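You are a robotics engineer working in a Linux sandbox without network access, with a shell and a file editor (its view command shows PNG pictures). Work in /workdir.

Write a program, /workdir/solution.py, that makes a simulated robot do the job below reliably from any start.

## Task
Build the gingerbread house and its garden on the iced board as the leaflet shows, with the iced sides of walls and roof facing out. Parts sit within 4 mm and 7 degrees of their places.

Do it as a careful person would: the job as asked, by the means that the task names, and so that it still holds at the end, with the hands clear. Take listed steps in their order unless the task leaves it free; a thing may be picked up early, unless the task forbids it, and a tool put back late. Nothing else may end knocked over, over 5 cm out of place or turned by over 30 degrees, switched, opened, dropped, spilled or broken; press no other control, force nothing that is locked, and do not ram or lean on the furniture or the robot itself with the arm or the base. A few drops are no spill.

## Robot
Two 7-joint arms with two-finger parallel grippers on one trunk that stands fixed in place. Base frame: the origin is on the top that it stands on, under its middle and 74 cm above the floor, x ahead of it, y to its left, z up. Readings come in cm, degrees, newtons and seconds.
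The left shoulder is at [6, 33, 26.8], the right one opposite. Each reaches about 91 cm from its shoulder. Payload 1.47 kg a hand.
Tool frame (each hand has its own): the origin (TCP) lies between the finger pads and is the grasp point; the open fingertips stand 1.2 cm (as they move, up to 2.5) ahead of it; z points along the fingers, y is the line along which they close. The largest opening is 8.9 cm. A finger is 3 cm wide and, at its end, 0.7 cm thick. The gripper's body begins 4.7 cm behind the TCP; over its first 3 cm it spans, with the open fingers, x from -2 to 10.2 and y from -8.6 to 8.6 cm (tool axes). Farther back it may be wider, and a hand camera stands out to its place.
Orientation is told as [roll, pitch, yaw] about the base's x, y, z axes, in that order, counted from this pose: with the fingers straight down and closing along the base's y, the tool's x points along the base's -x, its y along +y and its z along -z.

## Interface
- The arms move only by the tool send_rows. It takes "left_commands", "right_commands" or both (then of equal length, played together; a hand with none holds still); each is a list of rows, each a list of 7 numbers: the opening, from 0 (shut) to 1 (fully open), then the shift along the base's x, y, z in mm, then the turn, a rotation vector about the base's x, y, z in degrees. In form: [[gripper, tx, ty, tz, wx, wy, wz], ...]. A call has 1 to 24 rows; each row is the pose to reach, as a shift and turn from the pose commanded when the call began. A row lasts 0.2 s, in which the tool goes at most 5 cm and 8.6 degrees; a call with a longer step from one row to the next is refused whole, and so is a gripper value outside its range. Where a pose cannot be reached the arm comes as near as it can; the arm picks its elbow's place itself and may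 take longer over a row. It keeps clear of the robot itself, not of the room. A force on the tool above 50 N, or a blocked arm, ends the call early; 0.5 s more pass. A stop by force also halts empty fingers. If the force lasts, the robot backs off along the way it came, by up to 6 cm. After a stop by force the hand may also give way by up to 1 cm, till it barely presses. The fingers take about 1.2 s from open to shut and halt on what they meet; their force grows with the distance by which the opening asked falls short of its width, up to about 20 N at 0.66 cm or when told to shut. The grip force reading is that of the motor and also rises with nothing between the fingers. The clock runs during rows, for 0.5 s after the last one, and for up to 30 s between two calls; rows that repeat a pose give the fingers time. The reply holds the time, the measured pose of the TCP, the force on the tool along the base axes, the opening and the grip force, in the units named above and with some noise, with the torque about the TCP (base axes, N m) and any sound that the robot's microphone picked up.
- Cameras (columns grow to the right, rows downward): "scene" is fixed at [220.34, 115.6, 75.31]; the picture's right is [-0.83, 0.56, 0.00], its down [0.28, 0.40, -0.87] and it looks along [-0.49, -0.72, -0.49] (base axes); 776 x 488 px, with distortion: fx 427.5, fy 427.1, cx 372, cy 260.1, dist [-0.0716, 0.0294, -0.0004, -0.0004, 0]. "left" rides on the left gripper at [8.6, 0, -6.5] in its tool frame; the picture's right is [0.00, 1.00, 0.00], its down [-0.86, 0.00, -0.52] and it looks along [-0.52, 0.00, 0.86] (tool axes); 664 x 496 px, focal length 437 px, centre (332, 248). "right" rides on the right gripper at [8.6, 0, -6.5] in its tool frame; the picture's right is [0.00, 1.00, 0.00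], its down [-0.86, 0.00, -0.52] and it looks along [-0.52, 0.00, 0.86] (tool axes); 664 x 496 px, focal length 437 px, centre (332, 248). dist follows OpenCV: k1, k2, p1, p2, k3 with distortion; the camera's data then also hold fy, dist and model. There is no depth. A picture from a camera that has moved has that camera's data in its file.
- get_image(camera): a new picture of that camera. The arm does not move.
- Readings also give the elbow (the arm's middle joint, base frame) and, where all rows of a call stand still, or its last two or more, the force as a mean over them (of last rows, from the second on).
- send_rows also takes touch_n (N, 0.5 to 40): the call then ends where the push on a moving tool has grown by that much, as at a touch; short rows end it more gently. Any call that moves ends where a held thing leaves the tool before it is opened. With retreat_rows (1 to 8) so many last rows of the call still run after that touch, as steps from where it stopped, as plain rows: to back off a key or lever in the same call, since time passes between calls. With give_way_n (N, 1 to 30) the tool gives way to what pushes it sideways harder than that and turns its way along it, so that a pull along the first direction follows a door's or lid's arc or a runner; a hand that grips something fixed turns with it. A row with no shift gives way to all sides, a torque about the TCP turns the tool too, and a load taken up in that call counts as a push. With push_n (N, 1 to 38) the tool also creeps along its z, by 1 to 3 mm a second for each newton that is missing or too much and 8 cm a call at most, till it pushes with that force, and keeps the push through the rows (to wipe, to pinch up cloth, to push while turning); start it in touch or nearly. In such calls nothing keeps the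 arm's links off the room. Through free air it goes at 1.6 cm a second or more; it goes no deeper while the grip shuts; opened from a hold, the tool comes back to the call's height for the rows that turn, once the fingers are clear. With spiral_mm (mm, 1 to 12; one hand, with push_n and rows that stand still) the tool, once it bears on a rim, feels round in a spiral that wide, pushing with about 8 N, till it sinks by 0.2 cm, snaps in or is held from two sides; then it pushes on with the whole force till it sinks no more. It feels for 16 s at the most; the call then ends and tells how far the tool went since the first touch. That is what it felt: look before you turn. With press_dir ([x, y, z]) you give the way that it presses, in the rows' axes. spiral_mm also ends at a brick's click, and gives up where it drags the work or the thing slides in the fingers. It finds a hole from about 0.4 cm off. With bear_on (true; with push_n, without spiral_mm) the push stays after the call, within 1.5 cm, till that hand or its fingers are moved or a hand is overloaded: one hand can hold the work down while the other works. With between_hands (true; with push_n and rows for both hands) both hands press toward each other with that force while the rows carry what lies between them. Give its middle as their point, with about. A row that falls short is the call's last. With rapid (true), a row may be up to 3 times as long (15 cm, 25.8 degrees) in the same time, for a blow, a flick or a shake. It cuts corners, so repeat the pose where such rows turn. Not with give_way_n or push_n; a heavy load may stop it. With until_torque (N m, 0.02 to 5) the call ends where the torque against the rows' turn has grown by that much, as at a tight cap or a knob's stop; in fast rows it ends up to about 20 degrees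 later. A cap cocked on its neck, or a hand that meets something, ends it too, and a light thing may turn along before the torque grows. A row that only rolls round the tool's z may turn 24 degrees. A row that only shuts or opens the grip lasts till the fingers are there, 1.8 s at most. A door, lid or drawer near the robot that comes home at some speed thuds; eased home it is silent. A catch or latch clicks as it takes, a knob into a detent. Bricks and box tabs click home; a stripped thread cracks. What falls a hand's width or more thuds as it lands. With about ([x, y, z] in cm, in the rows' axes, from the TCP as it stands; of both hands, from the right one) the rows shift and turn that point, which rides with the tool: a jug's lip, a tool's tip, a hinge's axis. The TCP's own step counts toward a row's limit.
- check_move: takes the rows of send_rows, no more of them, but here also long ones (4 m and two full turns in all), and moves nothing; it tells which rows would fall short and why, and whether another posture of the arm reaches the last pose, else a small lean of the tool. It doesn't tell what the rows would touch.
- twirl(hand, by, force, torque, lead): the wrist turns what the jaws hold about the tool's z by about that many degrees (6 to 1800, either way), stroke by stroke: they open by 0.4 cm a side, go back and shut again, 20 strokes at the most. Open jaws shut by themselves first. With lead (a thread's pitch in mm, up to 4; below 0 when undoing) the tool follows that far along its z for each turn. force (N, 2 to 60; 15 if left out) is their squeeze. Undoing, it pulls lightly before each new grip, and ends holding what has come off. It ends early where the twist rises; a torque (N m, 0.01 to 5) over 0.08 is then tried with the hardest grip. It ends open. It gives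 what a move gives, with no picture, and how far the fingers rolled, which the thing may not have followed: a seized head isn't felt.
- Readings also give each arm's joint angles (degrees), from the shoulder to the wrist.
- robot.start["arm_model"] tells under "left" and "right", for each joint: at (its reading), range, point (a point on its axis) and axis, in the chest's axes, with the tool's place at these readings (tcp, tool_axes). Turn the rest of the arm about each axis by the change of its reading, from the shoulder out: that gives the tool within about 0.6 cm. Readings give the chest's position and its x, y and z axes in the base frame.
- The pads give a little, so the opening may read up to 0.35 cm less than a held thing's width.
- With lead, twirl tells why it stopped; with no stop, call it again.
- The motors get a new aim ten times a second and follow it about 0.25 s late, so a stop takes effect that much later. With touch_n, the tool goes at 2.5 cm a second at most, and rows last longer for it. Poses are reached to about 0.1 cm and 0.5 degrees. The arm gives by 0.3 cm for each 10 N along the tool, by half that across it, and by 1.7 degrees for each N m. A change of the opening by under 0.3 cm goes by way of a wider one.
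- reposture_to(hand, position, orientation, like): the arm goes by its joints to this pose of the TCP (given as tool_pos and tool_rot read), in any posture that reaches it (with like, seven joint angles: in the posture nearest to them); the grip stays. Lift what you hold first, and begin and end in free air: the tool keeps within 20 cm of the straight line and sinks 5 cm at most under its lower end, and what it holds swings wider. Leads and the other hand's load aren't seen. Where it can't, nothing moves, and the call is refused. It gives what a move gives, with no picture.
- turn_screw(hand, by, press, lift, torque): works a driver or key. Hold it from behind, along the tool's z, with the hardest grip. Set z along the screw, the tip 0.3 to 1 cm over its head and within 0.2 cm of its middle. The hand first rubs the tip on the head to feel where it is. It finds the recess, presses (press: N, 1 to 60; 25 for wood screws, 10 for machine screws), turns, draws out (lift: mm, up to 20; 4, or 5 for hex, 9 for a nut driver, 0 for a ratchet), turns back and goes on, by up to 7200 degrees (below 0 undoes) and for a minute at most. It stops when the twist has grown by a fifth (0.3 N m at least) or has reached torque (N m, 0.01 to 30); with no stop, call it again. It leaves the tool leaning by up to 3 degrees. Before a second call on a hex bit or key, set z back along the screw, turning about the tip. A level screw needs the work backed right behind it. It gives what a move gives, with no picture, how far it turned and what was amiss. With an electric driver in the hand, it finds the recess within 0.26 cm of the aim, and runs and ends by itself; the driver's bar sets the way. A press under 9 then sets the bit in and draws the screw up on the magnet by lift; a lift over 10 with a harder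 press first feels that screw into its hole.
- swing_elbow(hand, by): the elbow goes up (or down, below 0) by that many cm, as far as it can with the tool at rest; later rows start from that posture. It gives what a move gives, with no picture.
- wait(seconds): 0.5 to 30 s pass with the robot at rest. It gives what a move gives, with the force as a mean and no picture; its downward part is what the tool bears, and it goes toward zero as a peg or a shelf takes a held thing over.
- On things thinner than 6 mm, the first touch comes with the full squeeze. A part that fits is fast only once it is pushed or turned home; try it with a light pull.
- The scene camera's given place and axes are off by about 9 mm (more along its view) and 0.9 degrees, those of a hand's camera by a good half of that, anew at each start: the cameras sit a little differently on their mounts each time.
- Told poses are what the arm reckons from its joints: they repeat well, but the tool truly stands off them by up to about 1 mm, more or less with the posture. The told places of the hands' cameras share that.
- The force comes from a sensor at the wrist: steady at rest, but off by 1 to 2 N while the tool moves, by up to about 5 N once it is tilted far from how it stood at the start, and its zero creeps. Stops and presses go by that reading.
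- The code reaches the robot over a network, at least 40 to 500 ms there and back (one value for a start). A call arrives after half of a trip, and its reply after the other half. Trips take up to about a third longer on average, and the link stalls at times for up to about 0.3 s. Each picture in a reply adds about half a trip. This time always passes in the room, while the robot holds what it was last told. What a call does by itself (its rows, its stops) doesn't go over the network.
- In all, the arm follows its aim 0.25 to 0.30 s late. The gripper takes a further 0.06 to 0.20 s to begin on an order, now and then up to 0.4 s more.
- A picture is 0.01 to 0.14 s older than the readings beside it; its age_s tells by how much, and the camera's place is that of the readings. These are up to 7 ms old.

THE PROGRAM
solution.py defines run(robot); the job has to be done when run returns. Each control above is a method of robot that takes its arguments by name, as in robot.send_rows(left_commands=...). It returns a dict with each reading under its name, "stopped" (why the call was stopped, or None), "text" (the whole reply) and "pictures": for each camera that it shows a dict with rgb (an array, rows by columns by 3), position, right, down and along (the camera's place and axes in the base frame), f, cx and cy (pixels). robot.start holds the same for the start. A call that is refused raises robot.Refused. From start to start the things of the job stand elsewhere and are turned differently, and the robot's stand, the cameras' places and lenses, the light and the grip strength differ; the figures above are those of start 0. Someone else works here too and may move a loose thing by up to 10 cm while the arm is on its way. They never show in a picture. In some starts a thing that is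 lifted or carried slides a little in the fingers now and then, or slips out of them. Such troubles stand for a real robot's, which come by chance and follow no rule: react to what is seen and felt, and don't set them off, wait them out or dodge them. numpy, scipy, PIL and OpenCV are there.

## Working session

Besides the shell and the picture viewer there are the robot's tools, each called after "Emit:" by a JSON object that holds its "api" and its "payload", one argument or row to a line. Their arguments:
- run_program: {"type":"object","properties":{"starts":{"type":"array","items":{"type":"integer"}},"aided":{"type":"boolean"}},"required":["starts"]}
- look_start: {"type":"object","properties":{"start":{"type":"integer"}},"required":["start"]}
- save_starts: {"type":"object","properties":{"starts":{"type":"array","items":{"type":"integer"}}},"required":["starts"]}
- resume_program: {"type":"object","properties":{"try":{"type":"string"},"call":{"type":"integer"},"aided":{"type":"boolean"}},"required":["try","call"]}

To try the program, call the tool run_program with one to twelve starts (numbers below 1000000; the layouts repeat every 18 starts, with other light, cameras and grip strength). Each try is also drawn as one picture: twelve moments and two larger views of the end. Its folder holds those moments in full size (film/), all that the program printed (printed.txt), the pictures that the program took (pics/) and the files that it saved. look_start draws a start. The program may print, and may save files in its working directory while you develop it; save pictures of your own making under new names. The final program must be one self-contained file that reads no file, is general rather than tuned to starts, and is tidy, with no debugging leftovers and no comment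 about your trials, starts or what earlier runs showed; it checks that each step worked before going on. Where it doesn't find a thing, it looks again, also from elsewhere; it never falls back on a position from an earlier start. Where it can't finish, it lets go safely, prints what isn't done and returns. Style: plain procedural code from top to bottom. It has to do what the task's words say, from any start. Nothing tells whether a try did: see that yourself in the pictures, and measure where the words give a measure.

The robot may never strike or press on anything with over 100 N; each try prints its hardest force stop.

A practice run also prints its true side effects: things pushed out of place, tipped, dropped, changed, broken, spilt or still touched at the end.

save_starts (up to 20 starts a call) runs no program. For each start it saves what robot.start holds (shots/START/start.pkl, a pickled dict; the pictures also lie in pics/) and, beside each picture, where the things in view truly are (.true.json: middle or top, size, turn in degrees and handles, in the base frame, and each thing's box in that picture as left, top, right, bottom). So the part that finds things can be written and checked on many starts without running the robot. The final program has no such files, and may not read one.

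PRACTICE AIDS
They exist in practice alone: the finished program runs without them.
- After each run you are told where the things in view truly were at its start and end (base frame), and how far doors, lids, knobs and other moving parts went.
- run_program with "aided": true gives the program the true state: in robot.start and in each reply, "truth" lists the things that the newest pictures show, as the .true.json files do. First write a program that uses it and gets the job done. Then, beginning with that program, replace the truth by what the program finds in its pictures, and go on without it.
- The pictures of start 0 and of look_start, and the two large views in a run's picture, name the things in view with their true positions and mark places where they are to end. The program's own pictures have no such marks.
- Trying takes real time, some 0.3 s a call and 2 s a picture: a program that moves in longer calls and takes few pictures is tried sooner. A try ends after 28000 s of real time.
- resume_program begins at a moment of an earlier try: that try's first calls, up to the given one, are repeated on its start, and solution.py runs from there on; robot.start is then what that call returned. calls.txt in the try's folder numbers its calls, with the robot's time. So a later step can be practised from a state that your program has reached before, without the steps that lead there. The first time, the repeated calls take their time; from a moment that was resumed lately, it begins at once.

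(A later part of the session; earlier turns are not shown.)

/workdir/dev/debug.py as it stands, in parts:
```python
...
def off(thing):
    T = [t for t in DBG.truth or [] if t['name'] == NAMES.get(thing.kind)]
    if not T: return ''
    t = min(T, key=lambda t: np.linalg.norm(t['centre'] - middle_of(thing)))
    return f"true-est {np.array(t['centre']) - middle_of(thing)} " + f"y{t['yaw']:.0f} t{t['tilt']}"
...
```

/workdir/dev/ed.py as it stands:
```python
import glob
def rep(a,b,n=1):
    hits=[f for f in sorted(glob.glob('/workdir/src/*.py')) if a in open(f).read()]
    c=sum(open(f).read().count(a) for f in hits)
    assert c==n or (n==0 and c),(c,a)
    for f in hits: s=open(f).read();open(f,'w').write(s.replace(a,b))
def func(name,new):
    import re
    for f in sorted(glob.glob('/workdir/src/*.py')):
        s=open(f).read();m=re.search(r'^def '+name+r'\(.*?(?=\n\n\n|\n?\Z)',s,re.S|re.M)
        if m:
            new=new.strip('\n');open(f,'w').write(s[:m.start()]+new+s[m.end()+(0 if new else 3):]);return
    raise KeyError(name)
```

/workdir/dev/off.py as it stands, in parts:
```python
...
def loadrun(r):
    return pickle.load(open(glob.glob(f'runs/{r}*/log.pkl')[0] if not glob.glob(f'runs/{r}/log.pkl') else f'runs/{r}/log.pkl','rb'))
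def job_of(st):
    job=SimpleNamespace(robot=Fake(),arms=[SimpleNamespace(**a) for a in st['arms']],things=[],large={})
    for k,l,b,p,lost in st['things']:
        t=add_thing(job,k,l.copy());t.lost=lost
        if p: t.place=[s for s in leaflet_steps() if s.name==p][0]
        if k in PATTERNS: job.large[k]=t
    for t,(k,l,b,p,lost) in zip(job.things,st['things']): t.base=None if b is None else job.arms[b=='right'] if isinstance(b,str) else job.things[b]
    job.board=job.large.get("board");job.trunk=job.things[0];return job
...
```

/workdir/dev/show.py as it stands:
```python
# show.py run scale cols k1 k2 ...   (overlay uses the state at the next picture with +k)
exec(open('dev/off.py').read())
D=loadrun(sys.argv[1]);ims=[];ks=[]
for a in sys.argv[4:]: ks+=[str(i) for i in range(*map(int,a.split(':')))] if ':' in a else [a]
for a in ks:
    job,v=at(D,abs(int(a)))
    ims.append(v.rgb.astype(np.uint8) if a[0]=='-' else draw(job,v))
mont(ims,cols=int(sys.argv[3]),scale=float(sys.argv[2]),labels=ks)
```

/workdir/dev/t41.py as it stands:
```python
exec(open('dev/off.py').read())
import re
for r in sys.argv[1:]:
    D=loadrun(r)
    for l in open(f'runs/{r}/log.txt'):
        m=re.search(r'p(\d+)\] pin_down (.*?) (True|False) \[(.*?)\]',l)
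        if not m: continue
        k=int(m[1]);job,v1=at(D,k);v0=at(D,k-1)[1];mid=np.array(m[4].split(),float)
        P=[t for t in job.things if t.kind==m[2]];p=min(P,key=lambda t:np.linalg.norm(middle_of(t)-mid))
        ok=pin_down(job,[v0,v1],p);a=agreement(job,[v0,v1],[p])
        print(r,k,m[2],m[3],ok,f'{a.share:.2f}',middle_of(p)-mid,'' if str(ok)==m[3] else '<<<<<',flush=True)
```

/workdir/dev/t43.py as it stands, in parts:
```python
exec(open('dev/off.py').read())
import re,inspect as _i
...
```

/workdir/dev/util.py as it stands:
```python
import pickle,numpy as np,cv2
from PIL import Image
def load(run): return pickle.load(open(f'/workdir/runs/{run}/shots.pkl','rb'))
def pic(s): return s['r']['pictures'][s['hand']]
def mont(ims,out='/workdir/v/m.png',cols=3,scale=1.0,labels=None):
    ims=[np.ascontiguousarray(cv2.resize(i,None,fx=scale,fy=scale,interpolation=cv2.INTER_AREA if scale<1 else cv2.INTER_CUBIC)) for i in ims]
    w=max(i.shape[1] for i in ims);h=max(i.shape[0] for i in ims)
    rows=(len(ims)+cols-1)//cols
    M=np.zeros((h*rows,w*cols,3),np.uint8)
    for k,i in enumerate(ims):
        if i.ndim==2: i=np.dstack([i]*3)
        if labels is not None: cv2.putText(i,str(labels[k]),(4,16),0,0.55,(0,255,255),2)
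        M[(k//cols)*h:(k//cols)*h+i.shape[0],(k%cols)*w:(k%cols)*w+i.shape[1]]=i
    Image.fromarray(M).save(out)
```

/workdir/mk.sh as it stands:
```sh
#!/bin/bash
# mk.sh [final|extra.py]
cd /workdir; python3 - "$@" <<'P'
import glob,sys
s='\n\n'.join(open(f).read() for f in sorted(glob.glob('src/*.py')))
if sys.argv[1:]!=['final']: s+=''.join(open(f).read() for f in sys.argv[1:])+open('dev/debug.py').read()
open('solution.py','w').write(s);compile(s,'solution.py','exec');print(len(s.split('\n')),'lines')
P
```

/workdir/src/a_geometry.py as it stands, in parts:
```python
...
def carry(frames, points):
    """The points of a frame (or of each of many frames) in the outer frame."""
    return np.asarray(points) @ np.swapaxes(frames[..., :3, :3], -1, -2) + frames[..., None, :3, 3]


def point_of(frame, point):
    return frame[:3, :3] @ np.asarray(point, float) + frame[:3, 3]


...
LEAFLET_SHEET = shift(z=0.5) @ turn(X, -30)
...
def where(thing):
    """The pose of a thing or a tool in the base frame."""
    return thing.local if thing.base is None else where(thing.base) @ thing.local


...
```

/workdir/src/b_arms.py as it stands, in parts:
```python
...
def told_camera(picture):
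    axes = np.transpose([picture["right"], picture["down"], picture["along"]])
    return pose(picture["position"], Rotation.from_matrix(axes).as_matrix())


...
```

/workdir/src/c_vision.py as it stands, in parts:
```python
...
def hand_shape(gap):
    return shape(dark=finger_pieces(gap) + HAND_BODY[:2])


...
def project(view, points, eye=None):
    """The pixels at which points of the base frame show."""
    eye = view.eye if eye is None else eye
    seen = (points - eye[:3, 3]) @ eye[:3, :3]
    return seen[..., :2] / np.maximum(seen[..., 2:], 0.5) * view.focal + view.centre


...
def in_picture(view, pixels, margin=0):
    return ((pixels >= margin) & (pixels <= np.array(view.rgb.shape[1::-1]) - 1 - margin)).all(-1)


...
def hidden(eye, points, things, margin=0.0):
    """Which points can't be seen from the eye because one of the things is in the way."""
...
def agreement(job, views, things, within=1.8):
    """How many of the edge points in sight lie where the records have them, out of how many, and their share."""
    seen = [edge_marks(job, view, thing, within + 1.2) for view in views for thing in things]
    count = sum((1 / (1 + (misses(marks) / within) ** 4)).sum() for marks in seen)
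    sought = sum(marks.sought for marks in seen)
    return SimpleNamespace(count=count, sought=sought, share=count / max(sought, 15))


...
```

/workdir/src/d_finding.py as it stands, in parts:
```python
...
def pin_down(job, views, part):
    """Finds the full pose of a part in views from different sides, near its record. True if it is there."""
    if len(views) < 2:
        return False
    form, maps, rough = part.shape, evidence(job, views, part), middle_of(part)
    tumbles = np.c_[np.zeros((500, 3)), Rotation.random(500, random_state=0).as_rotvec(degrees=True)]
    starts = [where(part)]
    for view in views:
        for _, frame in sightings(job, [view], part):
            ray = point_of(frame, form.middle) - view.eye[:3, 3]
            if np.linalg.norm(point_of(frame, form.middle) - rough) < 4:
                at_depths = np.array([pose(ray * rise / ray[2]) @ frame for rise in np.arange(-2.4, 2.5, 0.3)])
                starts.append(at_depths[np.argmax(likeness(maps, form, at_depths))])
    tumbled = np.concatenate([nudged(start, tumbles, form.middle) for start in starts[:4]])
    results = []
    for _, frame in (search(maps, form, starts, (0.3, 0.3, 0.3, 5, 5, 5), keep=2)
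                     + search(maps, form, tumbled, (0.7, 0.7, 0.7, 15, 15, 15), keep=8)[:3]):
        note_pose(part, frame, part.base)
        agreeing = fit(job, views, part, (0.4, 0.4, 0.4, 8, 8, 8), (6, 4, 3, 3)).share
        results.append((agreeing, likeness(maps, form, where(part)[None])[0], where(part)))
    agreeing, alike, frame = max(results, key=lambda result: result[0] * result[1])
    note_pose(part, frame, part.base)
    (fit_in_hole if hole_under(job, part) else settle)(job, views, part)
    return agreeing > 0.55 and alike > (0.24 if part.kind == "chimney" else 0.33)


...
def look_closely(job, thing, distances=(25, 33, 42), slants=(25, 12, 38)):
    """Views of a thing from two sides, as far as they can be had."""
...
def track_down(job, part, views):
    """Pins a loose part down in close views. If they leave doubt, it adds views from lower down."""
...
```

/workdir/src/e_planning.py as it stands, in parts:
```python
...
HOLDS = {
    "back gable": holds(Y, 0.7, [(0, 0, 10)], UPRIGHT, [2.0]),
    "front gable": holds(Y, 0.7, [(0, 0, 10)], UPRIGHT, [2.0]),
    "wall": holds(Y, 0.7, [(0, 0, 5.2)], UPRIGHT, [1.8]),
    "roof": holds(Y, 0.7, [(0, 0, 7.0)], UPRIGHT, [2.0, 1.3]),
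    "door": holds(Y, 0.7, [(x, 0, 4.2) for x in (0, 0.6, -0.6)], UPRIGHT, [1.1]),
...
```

View /workdir/v/m.png

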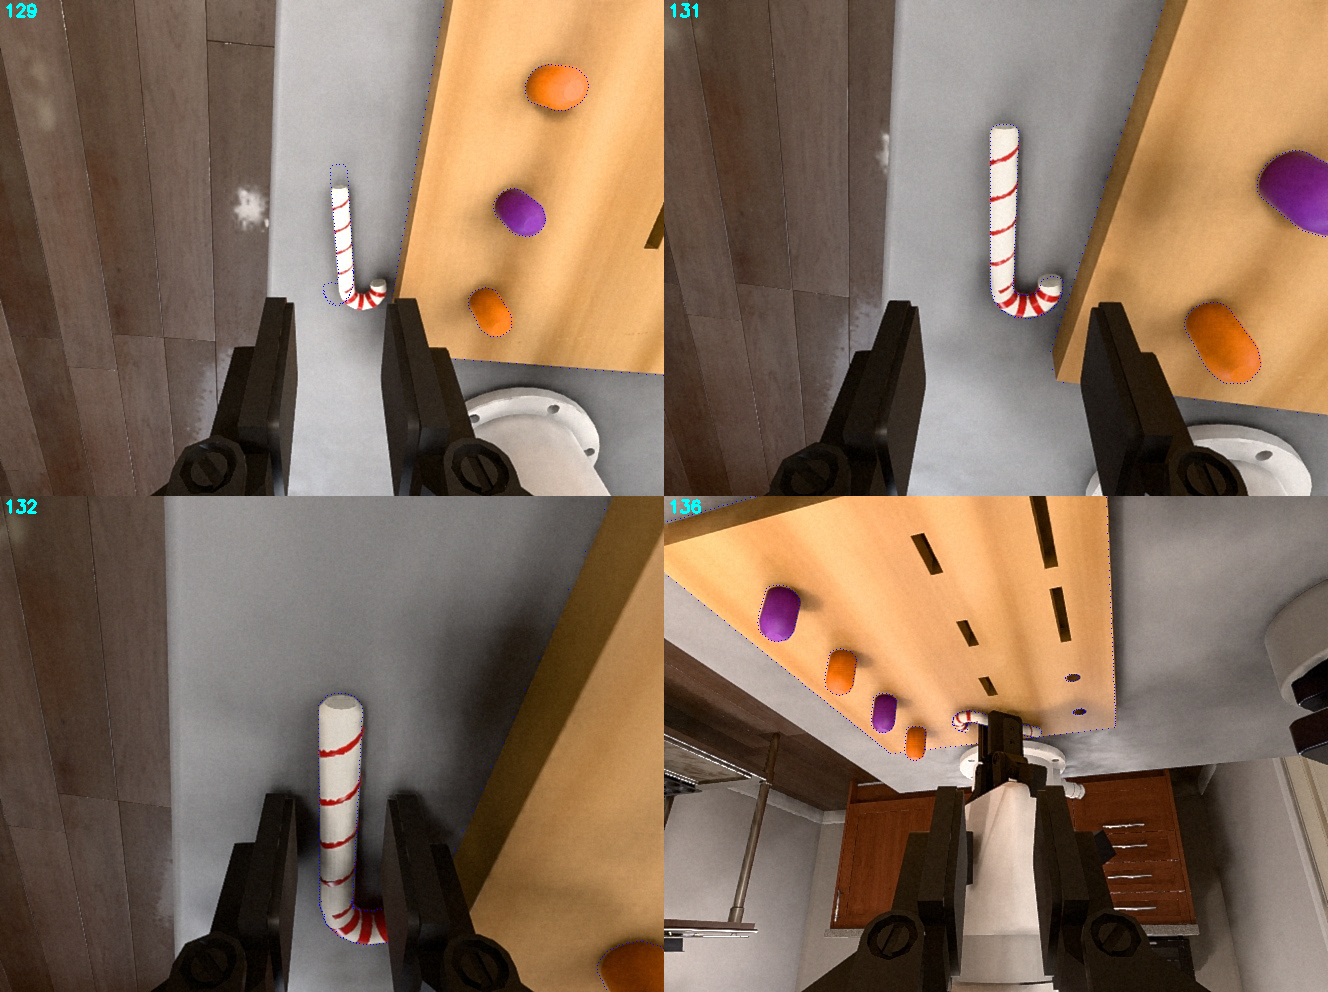

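```bash
cd /workdir && grep -n "pin_down\|NO VIEW" runs/036_start80/log.txt runs/036_start72/log.txt runs/036_start81/log.txt runs/036_start78/log.txt| cut -c1-160; python3 dev/show.py 036_start80 1 2 19 20 21 22
```

```text
runs/036_start80/log.txt:14:[57 129s/232 p18] pin_down chimney True [ 4.56 10.06  2.05] [-0.  0.  1.]  cpu 1.6
runs/036_start80/log.txt:20:[66 150s/263 p20] pin_down cane True [36.31 19.49  0.5 ] [-0.  1. -0.]  cpu 2.3
runs/036_start80/log.txt:22:[70 159s/278 p22] pin_down cane True [28.42 31.63  1.36] [ 0.91 -0.42 -0.  ]  cpu 1.3
runs/036_start80/log.txt:341:[707 1206s/2109 p130] pin_down cane True [26.64 31.15  0.5 ] [-0.  1. -0.]  cpu 1.4
runs/036_start80/log.txt:522:[1024 1724s/3018 p185] pin_down orange gumdrop True [20.13 27.19  3.25] [ 0. -0.  1.]  cpu 1.7
runs/036_start72/log.txt:12:[51 105s/180 p18] pin_down chimney False [31.51 93.57  1.56] [ 0.28  0.2  -0.94]  cpu 1.0
runs/036_start72/log.txt:16:[55 112s/203 p20] pin_down chimney False [31.62 92.87  2.05] [-0.  0. -1.]  cpu 2.0
runs/036_start72/log.txt:19:[60 123s/222 p22] pin_down chimney True [47.41 21.25  2.69] [-0.82  0.01  0.57]  cpu 1.4
runs/036_start72/log.txt:23:[64 132s/241 p24] pin_down cane True [40.45 55.14  0.48] [0. 1. 0.]  cpu 2.1
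runs/036_start72/log.txt:29:[72 151s/271 p26] pin_down cane True [61.37 58.17  0.49] [0. 1. 0.]  cpu 2.0
runs/036_start81/log.txt:14:[60 131s/242 p18] pin_down chimney True [42.92 47.7   2.08] [-0. -0.  1.]  cpu 1.7
runs/036_start81/log.txt:19:[67 152s/277 p20] pin_down cane True [22.65 30.11  0.49] [-0.  1. -0.]  cpu 1.2
runs/036_start81/log.txt:23:[71 161s/293 p22] pin_down cane True [57.89 11.89  0.5 ] [-0.  1. -0.]  cpu 1.7
runs/036_start81/log.txt:328:[689 1311s/2186 p128] pin_down cane False [57.49  6.3   0.58] [0.18 0.46 0.87] 
runs/036_start81/log.txt:330:[694 1319s/2203 p130] pin_down cane False [58.   12.    0.86] [-0.11  0.78 -0.62]  cpu 2.2
runs/036_start81/log.txt:335:[700 1332s/2226 p133] pin_down cane True [56.71  3.02  0.48] [-0.  1.  0.]  cpu 1.7
runs/036_start78/log.txt:14:[67 146s/258 p18] pin_down chimney True [54.95 27.21  3.85] [-0.  0.  1.]  cpu 1.3
runs/036_start78/log.txt:18:[71 155s/273 p20] pin_down cane True [33.45 56.6   0.48] [-0.  1.  0.]  cpu 2.4
runs/036_start78/log.txt:23:[75 166s/288 p22] pin_down cane True [31.26 62.53  0.48] [0. 1. 0.]  cpu 1.9
runs/036_start78/log.txt:204:[471 865s/1428 p88] pin_down chimney False [51.14 60.53  4.03] [0.27 0.21 0.94]  cpu 1.7
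runs/036_start78/log.txt:206:[475 874s/1443 p90] pin_down chimney False [51.72 61.22  5.01] [-0.38  0.08  0.92]  cpu 2.4
runs/036_start78/log.txt:210:[512 942s/1535 p100] pin_down chimney True [44.15 57.94  3.86] [-0. -0.  1.]  cpu 1.7
```

View /workdir/v/m.png

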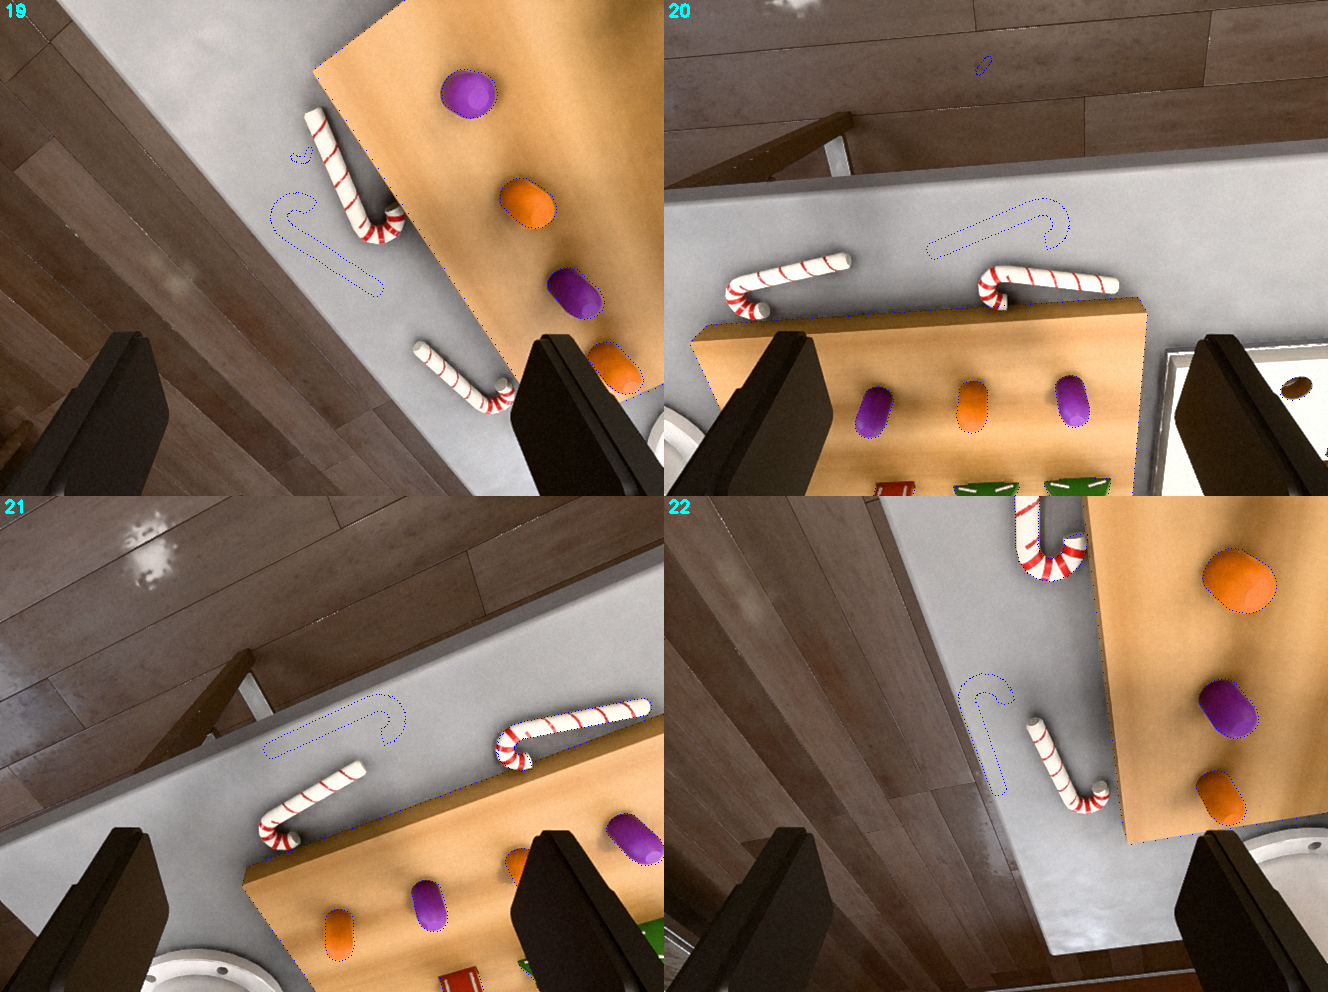

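```bash
cd /workdir && python3 - <<'E'
exec(open('dev/ed.py').read())
rep('np.linalg.norm(point_of(frame, form.middle) - rough) < 4:','np.linalg.norm(point_of(frame, form.middle) - rough) < 8:')
E
export OMP_NUM_THREADS=1; (python3 dev/t41.py $(cd runs; ls -d 036* 033_start6[01]) > /tmp/a.txt 2>&1 &  python3 dev/t41.py 033_start56 033_start65 033_start68 033_start69 033_start71 032_start18 032_start23 032_start27 032_start31 032_start44 > /tmp/b.txt 2>&1; wait); cat /tmp/a.txt /tmp/b.txt | grep -v "True True 0.[789].*\[ *-*0\.0* *-*0\.0* *-*0\.0* *\]"
```

```text
033_start60 18 chimney False True 0.62 [-0.  0.  0.] <<<<<
033_start60 20 chimney False True 0.69 [1.47 2.83 1.32] <<<<<
033_start60 29 chimney False True 0.83 [-0.17  2.01 -2.6 ] <<<<<
033_start60 37 chimney False False 0.20 [-0.57 -0.1   0.  ] 
033_start60 39 chimney False True 0.75 [ 2.73 -3.55  1.45] <<<<<
033_start60 109 chimney False False 0.50 [ 0.03 -0.03  0.03] 
033_start60 117 chimney False True 0.67 [ 0.46 -0.9   1.8 ] <<<<<
033_start60 119 chimney False False 0.07 [ 7.49 -4.07 -1.8 ] 
033_start61 20 cane True True 0.90 [ 0.01 -0.   -0.  ] 
033_start61 22 cane True True 0.75 [ 0.02 -0.   -0.05] 
033_start61 85 chimney False True 0.90 [0.47 7.78 0.41] <<<<<
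033_start61 105 chimney False False 0.73 [-0.12 -0.3  -0.21] 
033_start61 147 cane False True 0.87 [ 0.72 -3.94  2.91] <<<<<
033_start61 194 purple gumdrop True True 1.00 [ 0.01  0.   -0.  ] 
036_start72 18 chimney False False 0.00 [0.02 0.01 0.02] 
036_start72 20 chimney False False 0.00 [0.24 0.19 0.11] 
036_start75 22 cane True True 0.90 [ 0.01 -0.01 -0.  ] 
036_start77 154 cane True True 0.93 [-2.56 -1.58 -0.14] 
036_start78 18 chimney True True 0.57 [-0. -0.  0.] 
036_start78 20 cane True True 0.86 [-2.21  5.98  0.01] 
036_start78 88 chimney False True 0.81 [-6.99 -2.58 -0.17] <<<<<
036_start78 90 chimney False True 0.86 [-7.61 -3.3  -1.14] <<<<<
036_start80 22 cane True True 0.83 [-1.78 -0.48 -0.89] 
036_start80 130 cane True True 0.89 [-0.    0.01  0.  ] 
036_start81 128 cane False False 0.19 [-0.01  0.   -0.14] 
036_start81 130 cane False False 0.00 [-0.24  0.1  -0.16] 
036_start85 22 cane True True 0.90 [-0.01 -0.    0.  ] 
033_start56 68 roof False False 0.62 [-0.83 -0.24 -7.08] 
033_start56 79 chimney False True 0.83 [ 6.3  -1.06  0.1 ] <<<<<
033_start56 195 orange gumdrop False False 0.00 [0. 0. 0.] 
033_start56 198 orange gumdrop True True 1.00 [-0. -0. -0.] 
033_start56 218 roof False False 0.78 [ 0.55  0.29 -5.7 ] 
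033_start68 18 chimney True True 0.85 [-0.01 -0.   -0.01] 
033_start68 153 cane False True 0.94 [0.55 3.64 2.1 ] <<<<<
033_start68 175 orange gumdrop False False 0.00 [-0. -0.  0.] 
033_start69 18 chimney True True 0.79 [-0.   -0.    0.01] 
033_start69 22 cane True True 0.91 [ 0.01  0.   -0.  ] 
033_start69 153 orange gumdrop False True 1.00 [-3.36  2.5  -0.  ] <<<<<
033_start71 18 chimney True True 0.69 [-0.  0. -0.] 
033_start71 91 chimney False False 0.53 [-0.04 -0.49 -0.09] 
032_start23 85 chimney False False 0.33 [-0.07 -0.04 -0.69] 
032_start27 83 chimney False False 0.40 [-0.37  0.54 -0.82] 
032_start27 150 cane True True 0.58 [0.01 0.01 0.  ] 
032_start31 22 cane True True 0.92 [-0.   -0.01 -0.  ] 
032_start31 192 purple gumdrop True True 1.00 [-0. -0. -0.] 
032_start31 196 purple gumdrop False False 0.00 [-0.  0.  0.] 
032_start44 18 chimney True True 0.90 [-0.   -0.01 -0.  ] 
032_start44 20 cane False True 0.87 [ 0.67 -3.56  2.28] <<<<<
032_start44 22 cane True True 0.91 [-0.   -0.01  0.  ] 
032_start44 24 cane False True 0.92 [ 2.05 -3.07  3.09] <<<<<
032_start44 124 cane False True 0.89 [-0.87  1.6   2.39] <<<<<
```

```bash
cd /workdir && python3 - <<'E'
exec(open('dev/ed.py').read())
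func('track_down','''def track_down(job, part, views):
    """Pins a loose part down in close views. If they only hint at it, it adds views from lower down."""
    found = pin_down(job, views, part)
    if not found and agreement(job, views, [part]).share > 0.1:
        found = pin_down(job, views + look_closely(job, part, (33, 42), (50, 42, 33)), part)
    return found
''')
E
awk '/FILL left candy cane/{f=1;next} f{print} /FILL right candy cane/{exit}' runs/036_start77/log.txt | grep -v "fit fit_deck\|line_up\|REFUSED" | cut -c1-190; echo; awk '/FILL left candy cane/{f=1;next} f{print} /FILL right candy cane/{exit}' runs/036_start81/log.txt | grep -v "fit fit_deck\|line_up\|REFUSED" | cut -c1-190 | head -14
```

```text
[793 1280s/2302 p150] next_move ===== right candy cane garden rack1.2 left w 0.96 0.20 0.20 1.49 gap 2.36 2.36 hover 2.20 cpu 9.3
[796 1294s/2320 p151]   fit still_there cane [151] 112/121 [-0.01 -0.02 -0.    0.    0.    0.02] 
[800 1301s/2330 p152]   agree reach_round cane [152] 0/118
[800 1301s/2330 p152] reach_round False 
[802 1304s/2334 p152] take False 0.10 
[806 1309s/2347 p154]   agree settle cane [153, 154] 166/244
[806 1309s/2347 p154] pin_down cane True [63.25  8.9   0.63] [0.63 0.03 0.78]  cpu 1.2
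[806 1309s/2347 p154] find_again cane True  cpu 2.3
[806 1309s/2347 p154] next_move ===== right candy cane right candy cane right w 0.96 0.50 0.50 1.45 gap 2.36 2.36 hover 2.20 cpu 2.5
[812 1322s/2365 p155]   fit still_there cane [155] 82/127 [-0.13 -0.19 -0.   -0.   -0.   -0.54] 
[816 1328s/2375 p156]   agree reach_round cane [156] 98/137
[817 1330s/2378 p156]     stop send_rows right [61.63, 6.74, 3.72] [-0.2, 0.6, 1.2] 0.43 0.00 stopped in row 1 (right hand): the held thing left the tool 
[820 1334s/2382 p156]   grip False calls 4 2.29 2.29 0.00 | 0(-0.6) 0
[822 1337s/2385 p156] take False 0.10 
[829 1350s/2408 p158]   agree settle cane [157, 158] 220/228
[829 1350s/2408 p158]   fit settle cane [157, 158] 210/228 [-0.01 -0.01  0.03  0.   -0.02 -0.15] 
[829 1350s/2408 p158]   agree settle cane [157, 158] 187/228
[829 1350s/2408 p158] pin_down cane True [60.68  7.3   0.51] [-0.  1.  0.]  cpu 1.6
[829 1350s/2408 p158] find_again cane True  cpu 2.8
[829 1350s/2418 p158] next_move ===== right candy cane garden rack1.2 left w 0.96 0.60 0.60 2.23 gap 2.36 2.36 hover 2.20 cpu 12.6
[832 1365s/2436 p159]   fit still_there cane [159] 107/115 [ 0.01  0.   -0.   -0.    0.    0.11] 
[836 1372s/2446 p160]   agree reach_round cane [160] 82/107
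[839 1376s/2452 p160]   grip True calls 3 0.95 0.51 19.20 | 19
[840 1378s/2455 p160] take True 19.10 
[849 1399s/2501 p162]   hold [162, 161] 74/88 46/55 [-0.03 -0.09 -0.04] 
[853 1405s/2511 p162]     stop send_rows left [39.77, 33.22, 6.9] [-0.4, 0.7, -0.3] 0.95 19.70 stopped in row 5 (left hand): touch 
[854 1409s/2517 p162]     stop send_rows left [39.79, 33.24, 5.81] [-0.2, 0.7, 0.6] 0.95 19.30 stopped in row 13 (left hand): touch 
[854 1409s/2517 p162] push_home True [ 0.02  0.02 -0.02]
[856 1409s/2520 p164]   hold [163, 164] 73/85 30/41 [-0.01 -0.02 -0.5 ] 
[868 1429s/2550 p166] put True  cpu 7.8
[868 1429s/2550 p166] next_move ===== right candy cane right candy cane left w 0.96 0.50 0.50 2.03 gap 2.36 2.36 hover 2.20
[871 1433s/2559 p167] fit_in_hole [167] 96/104 [-4.2   1.13] -149.95 
[877 1444s/2574 p167]   grip True calls 3 0.95 0.51 19.20 | 18
[878 1446s/2578 p167] take True 18.60 
[883 1457s/2605 p169]   hold [169, 168] 27/36 33/49 [-0.03  0.    0.37] 
[890 1466s/2624 p169]     stop send_rows left [35.15, 8.09, 9.55] [-0.1, 0.7, -0.2] 0.95 18.60 stopped in row 6 (left hand): touch 
[891 1467s/2627 p169]     stop send_rows left [35.14, 8.1, 9.53] [-0.2, 1.0, -0.5] 0.95 19.30 stopped in row 3 (left hand): touch 
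[892 1471s/2637 p169]     stop send_rows left [35.13, 8.11, 8.52] [0.2, 0.6, -0.1] 0.95 18.70 stopped in row 12 (left hand): touch 
[892 1471s/2637 p169] push_home True [ 0.02  0.04 -0.02]
[894 1471s/2640 p171]   hold [170, 171] 21/25 6/12 [0.02 0.01 0.1 ] 
[901 1481s/2658 p173] put True  cpu 4.7
[901 1481s/2658 p173] fit_in_hole [172, 173] 144/174 [-4.01 -0.04] 89.74 
[901 1481s/2658 p173] sits_right True 
[901 1481s/2658 p173] FILL right candy cane True

[675 1277s/2136 p124] next_move ===== right candy cane garden rack1.2 left w 0.96 0.20 0.20 1.47 gap 2.36 2.36 hover 2.20 cpu 9.2
[679 1293s/2157 p125]   fit still_there cane [125] 113/121 [-0.01 -0.01 -0.    0.    0.    0.12] 
[683 1300s/2169 p126]   agree reach_round cane [126] 0/121
[683 1300s/2169 p126] reach_round False 
[685 1304s/2173 p126] take False 0.00 
[689 1311s/2186 p128]   agree settle cane [127, 128] 34/147
[689 1311s/2186 p128] pin_down cane False [57.49  6.3   0.58] [0.18 0.46 0.87] 
[694 1319s/2203 p130]   agree settle cane [127, 128, 129, 130] 0/389
[694 1319s/2203 p130] pin_down cane False [58.   12.    0.86] [-0.11  0.78 -0.62]  cpu 2.2
[700 1332s/2226 p133]   agree settle cane [132, 133] 227/246
[700 1332s/2226 p133]   fit settle cane [132, 133] 222/249 [-0.    0.    0.    0.   -0.    0.15] 
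[700 1332s/2226 p133]   agree settle cane [132, 133] 204/249
[700 1332s/2226 p133]   agree settle cane [132, 133] 230/249
[700 1332s/2226 p133] pin_down cane True [56.71  3.02  0.48] [-0.  1.  0.]  cpu 1.7
```

```bash
cd /workdir && cat > /tmp/q.py <<'E'
exec(open('dev/off.py').read())
T=[]
for r in sys.argv[1:]:
    D=loadrun(r);E=job_of(D['end']);F=where(E.large['leaflet'])@LEAFLET_SHEET;best=None
    for k,l in enumerate(D['log']):
        a=E.arms[l['hand']=='right'];eye=told_camera(l['pic'])@a.mount_error;v=SimpleNamespace(eye=eye,focal=l['pic']['f'],centre=np.array([332,248]),rgb=np.zeros((496,664,3)))
        P=carry(F,[(-8,0,0),(19,0,0),(19,0,10),(-8,0,10)]);q=project(v,P)
        if not in_picture(v,q).all() or (eye[:3,3]-F[:3,3])@F[:3,1]>0: continue
        j=job_of(l['state']);G=carry(F,[(x,0,z) for x in np.linspace(-6,17,10) for z in (1,4,8)])
        hands=[SimpleNamespace(shape=hand_shape(round(one.gap, 1)), base=None, local=where(one)) for one in j.arms]
        s=cv2.contourArea(q.astype(np.float32))*(1-hidden(eye,G,hands+[t for t in j.things if t.kind in HOLDS]).mean())**8
        if best is None or s>best[0]: best=s,k,q
    im=cv2.imdecode(D['log'][best[1]]['pic']['rgb'],1)
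    im=cv2.warpPerspective(im,cv2.getPerspectiveTransform(np.float32(best[2]),np.float32([(0,200),(540,200),(540,0),(0,0)])),(540,200),flags=cv2.INTER_CUBIC);cv2.putText(im,r[-2:],(5,20),0,.6,(0,0,255),2);T.append(im)
cv2.imwrite('v/m.png',np.vstack([np.hstack(T[k:k+3]) for k in range(0,len(T),3)]))
E
python3 /tmp/q.py $(cd runs; ls -d 036* 033* | grep -v 64) 032_start19 032_start22 031_start30
```

```text
(no output)
```

View /workdir/v/m.png

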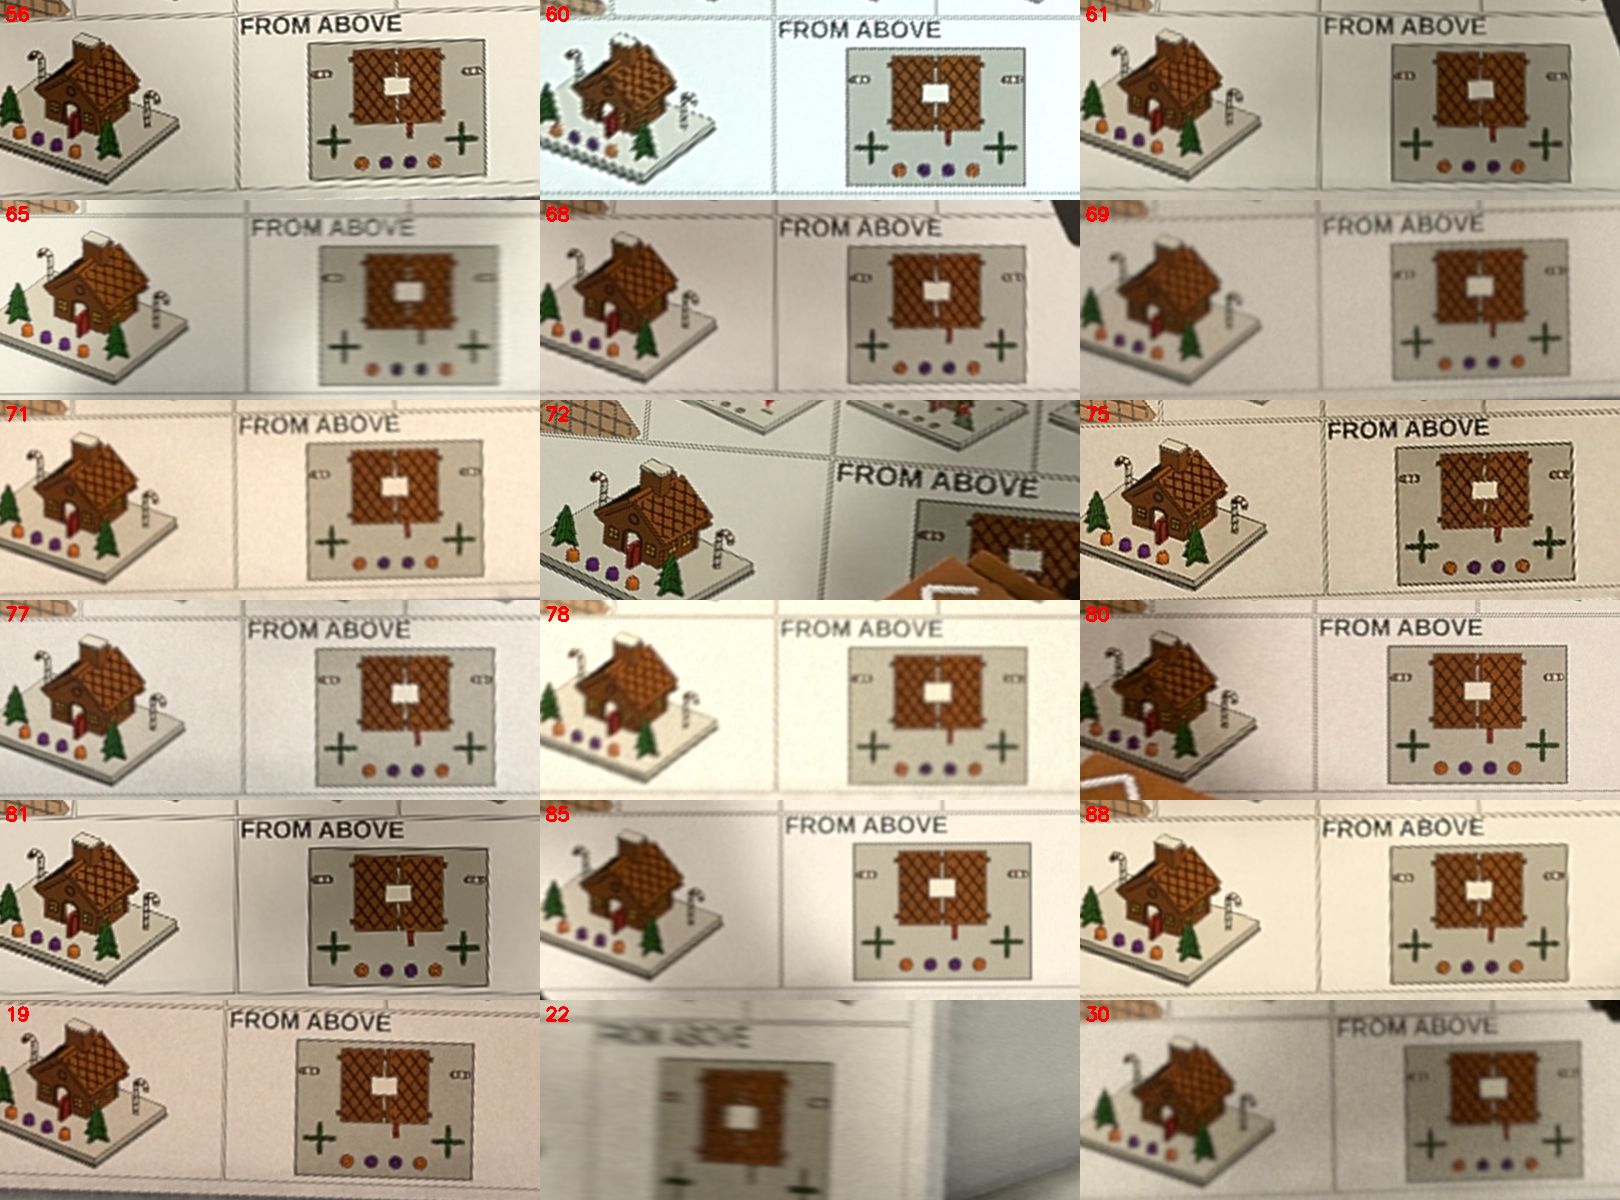

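```bash
cd /workdir && ./mk.sh && python3 dev/lint.py && python3 dev/smoke.py 023_start7 2>&1 | tail -5; rm -rf keep/src_037; cp -r src keep/src_037
```

```text
2163 lines
unused []
long []
The house and its garden are built.
[744 0s/131 p170] END
```

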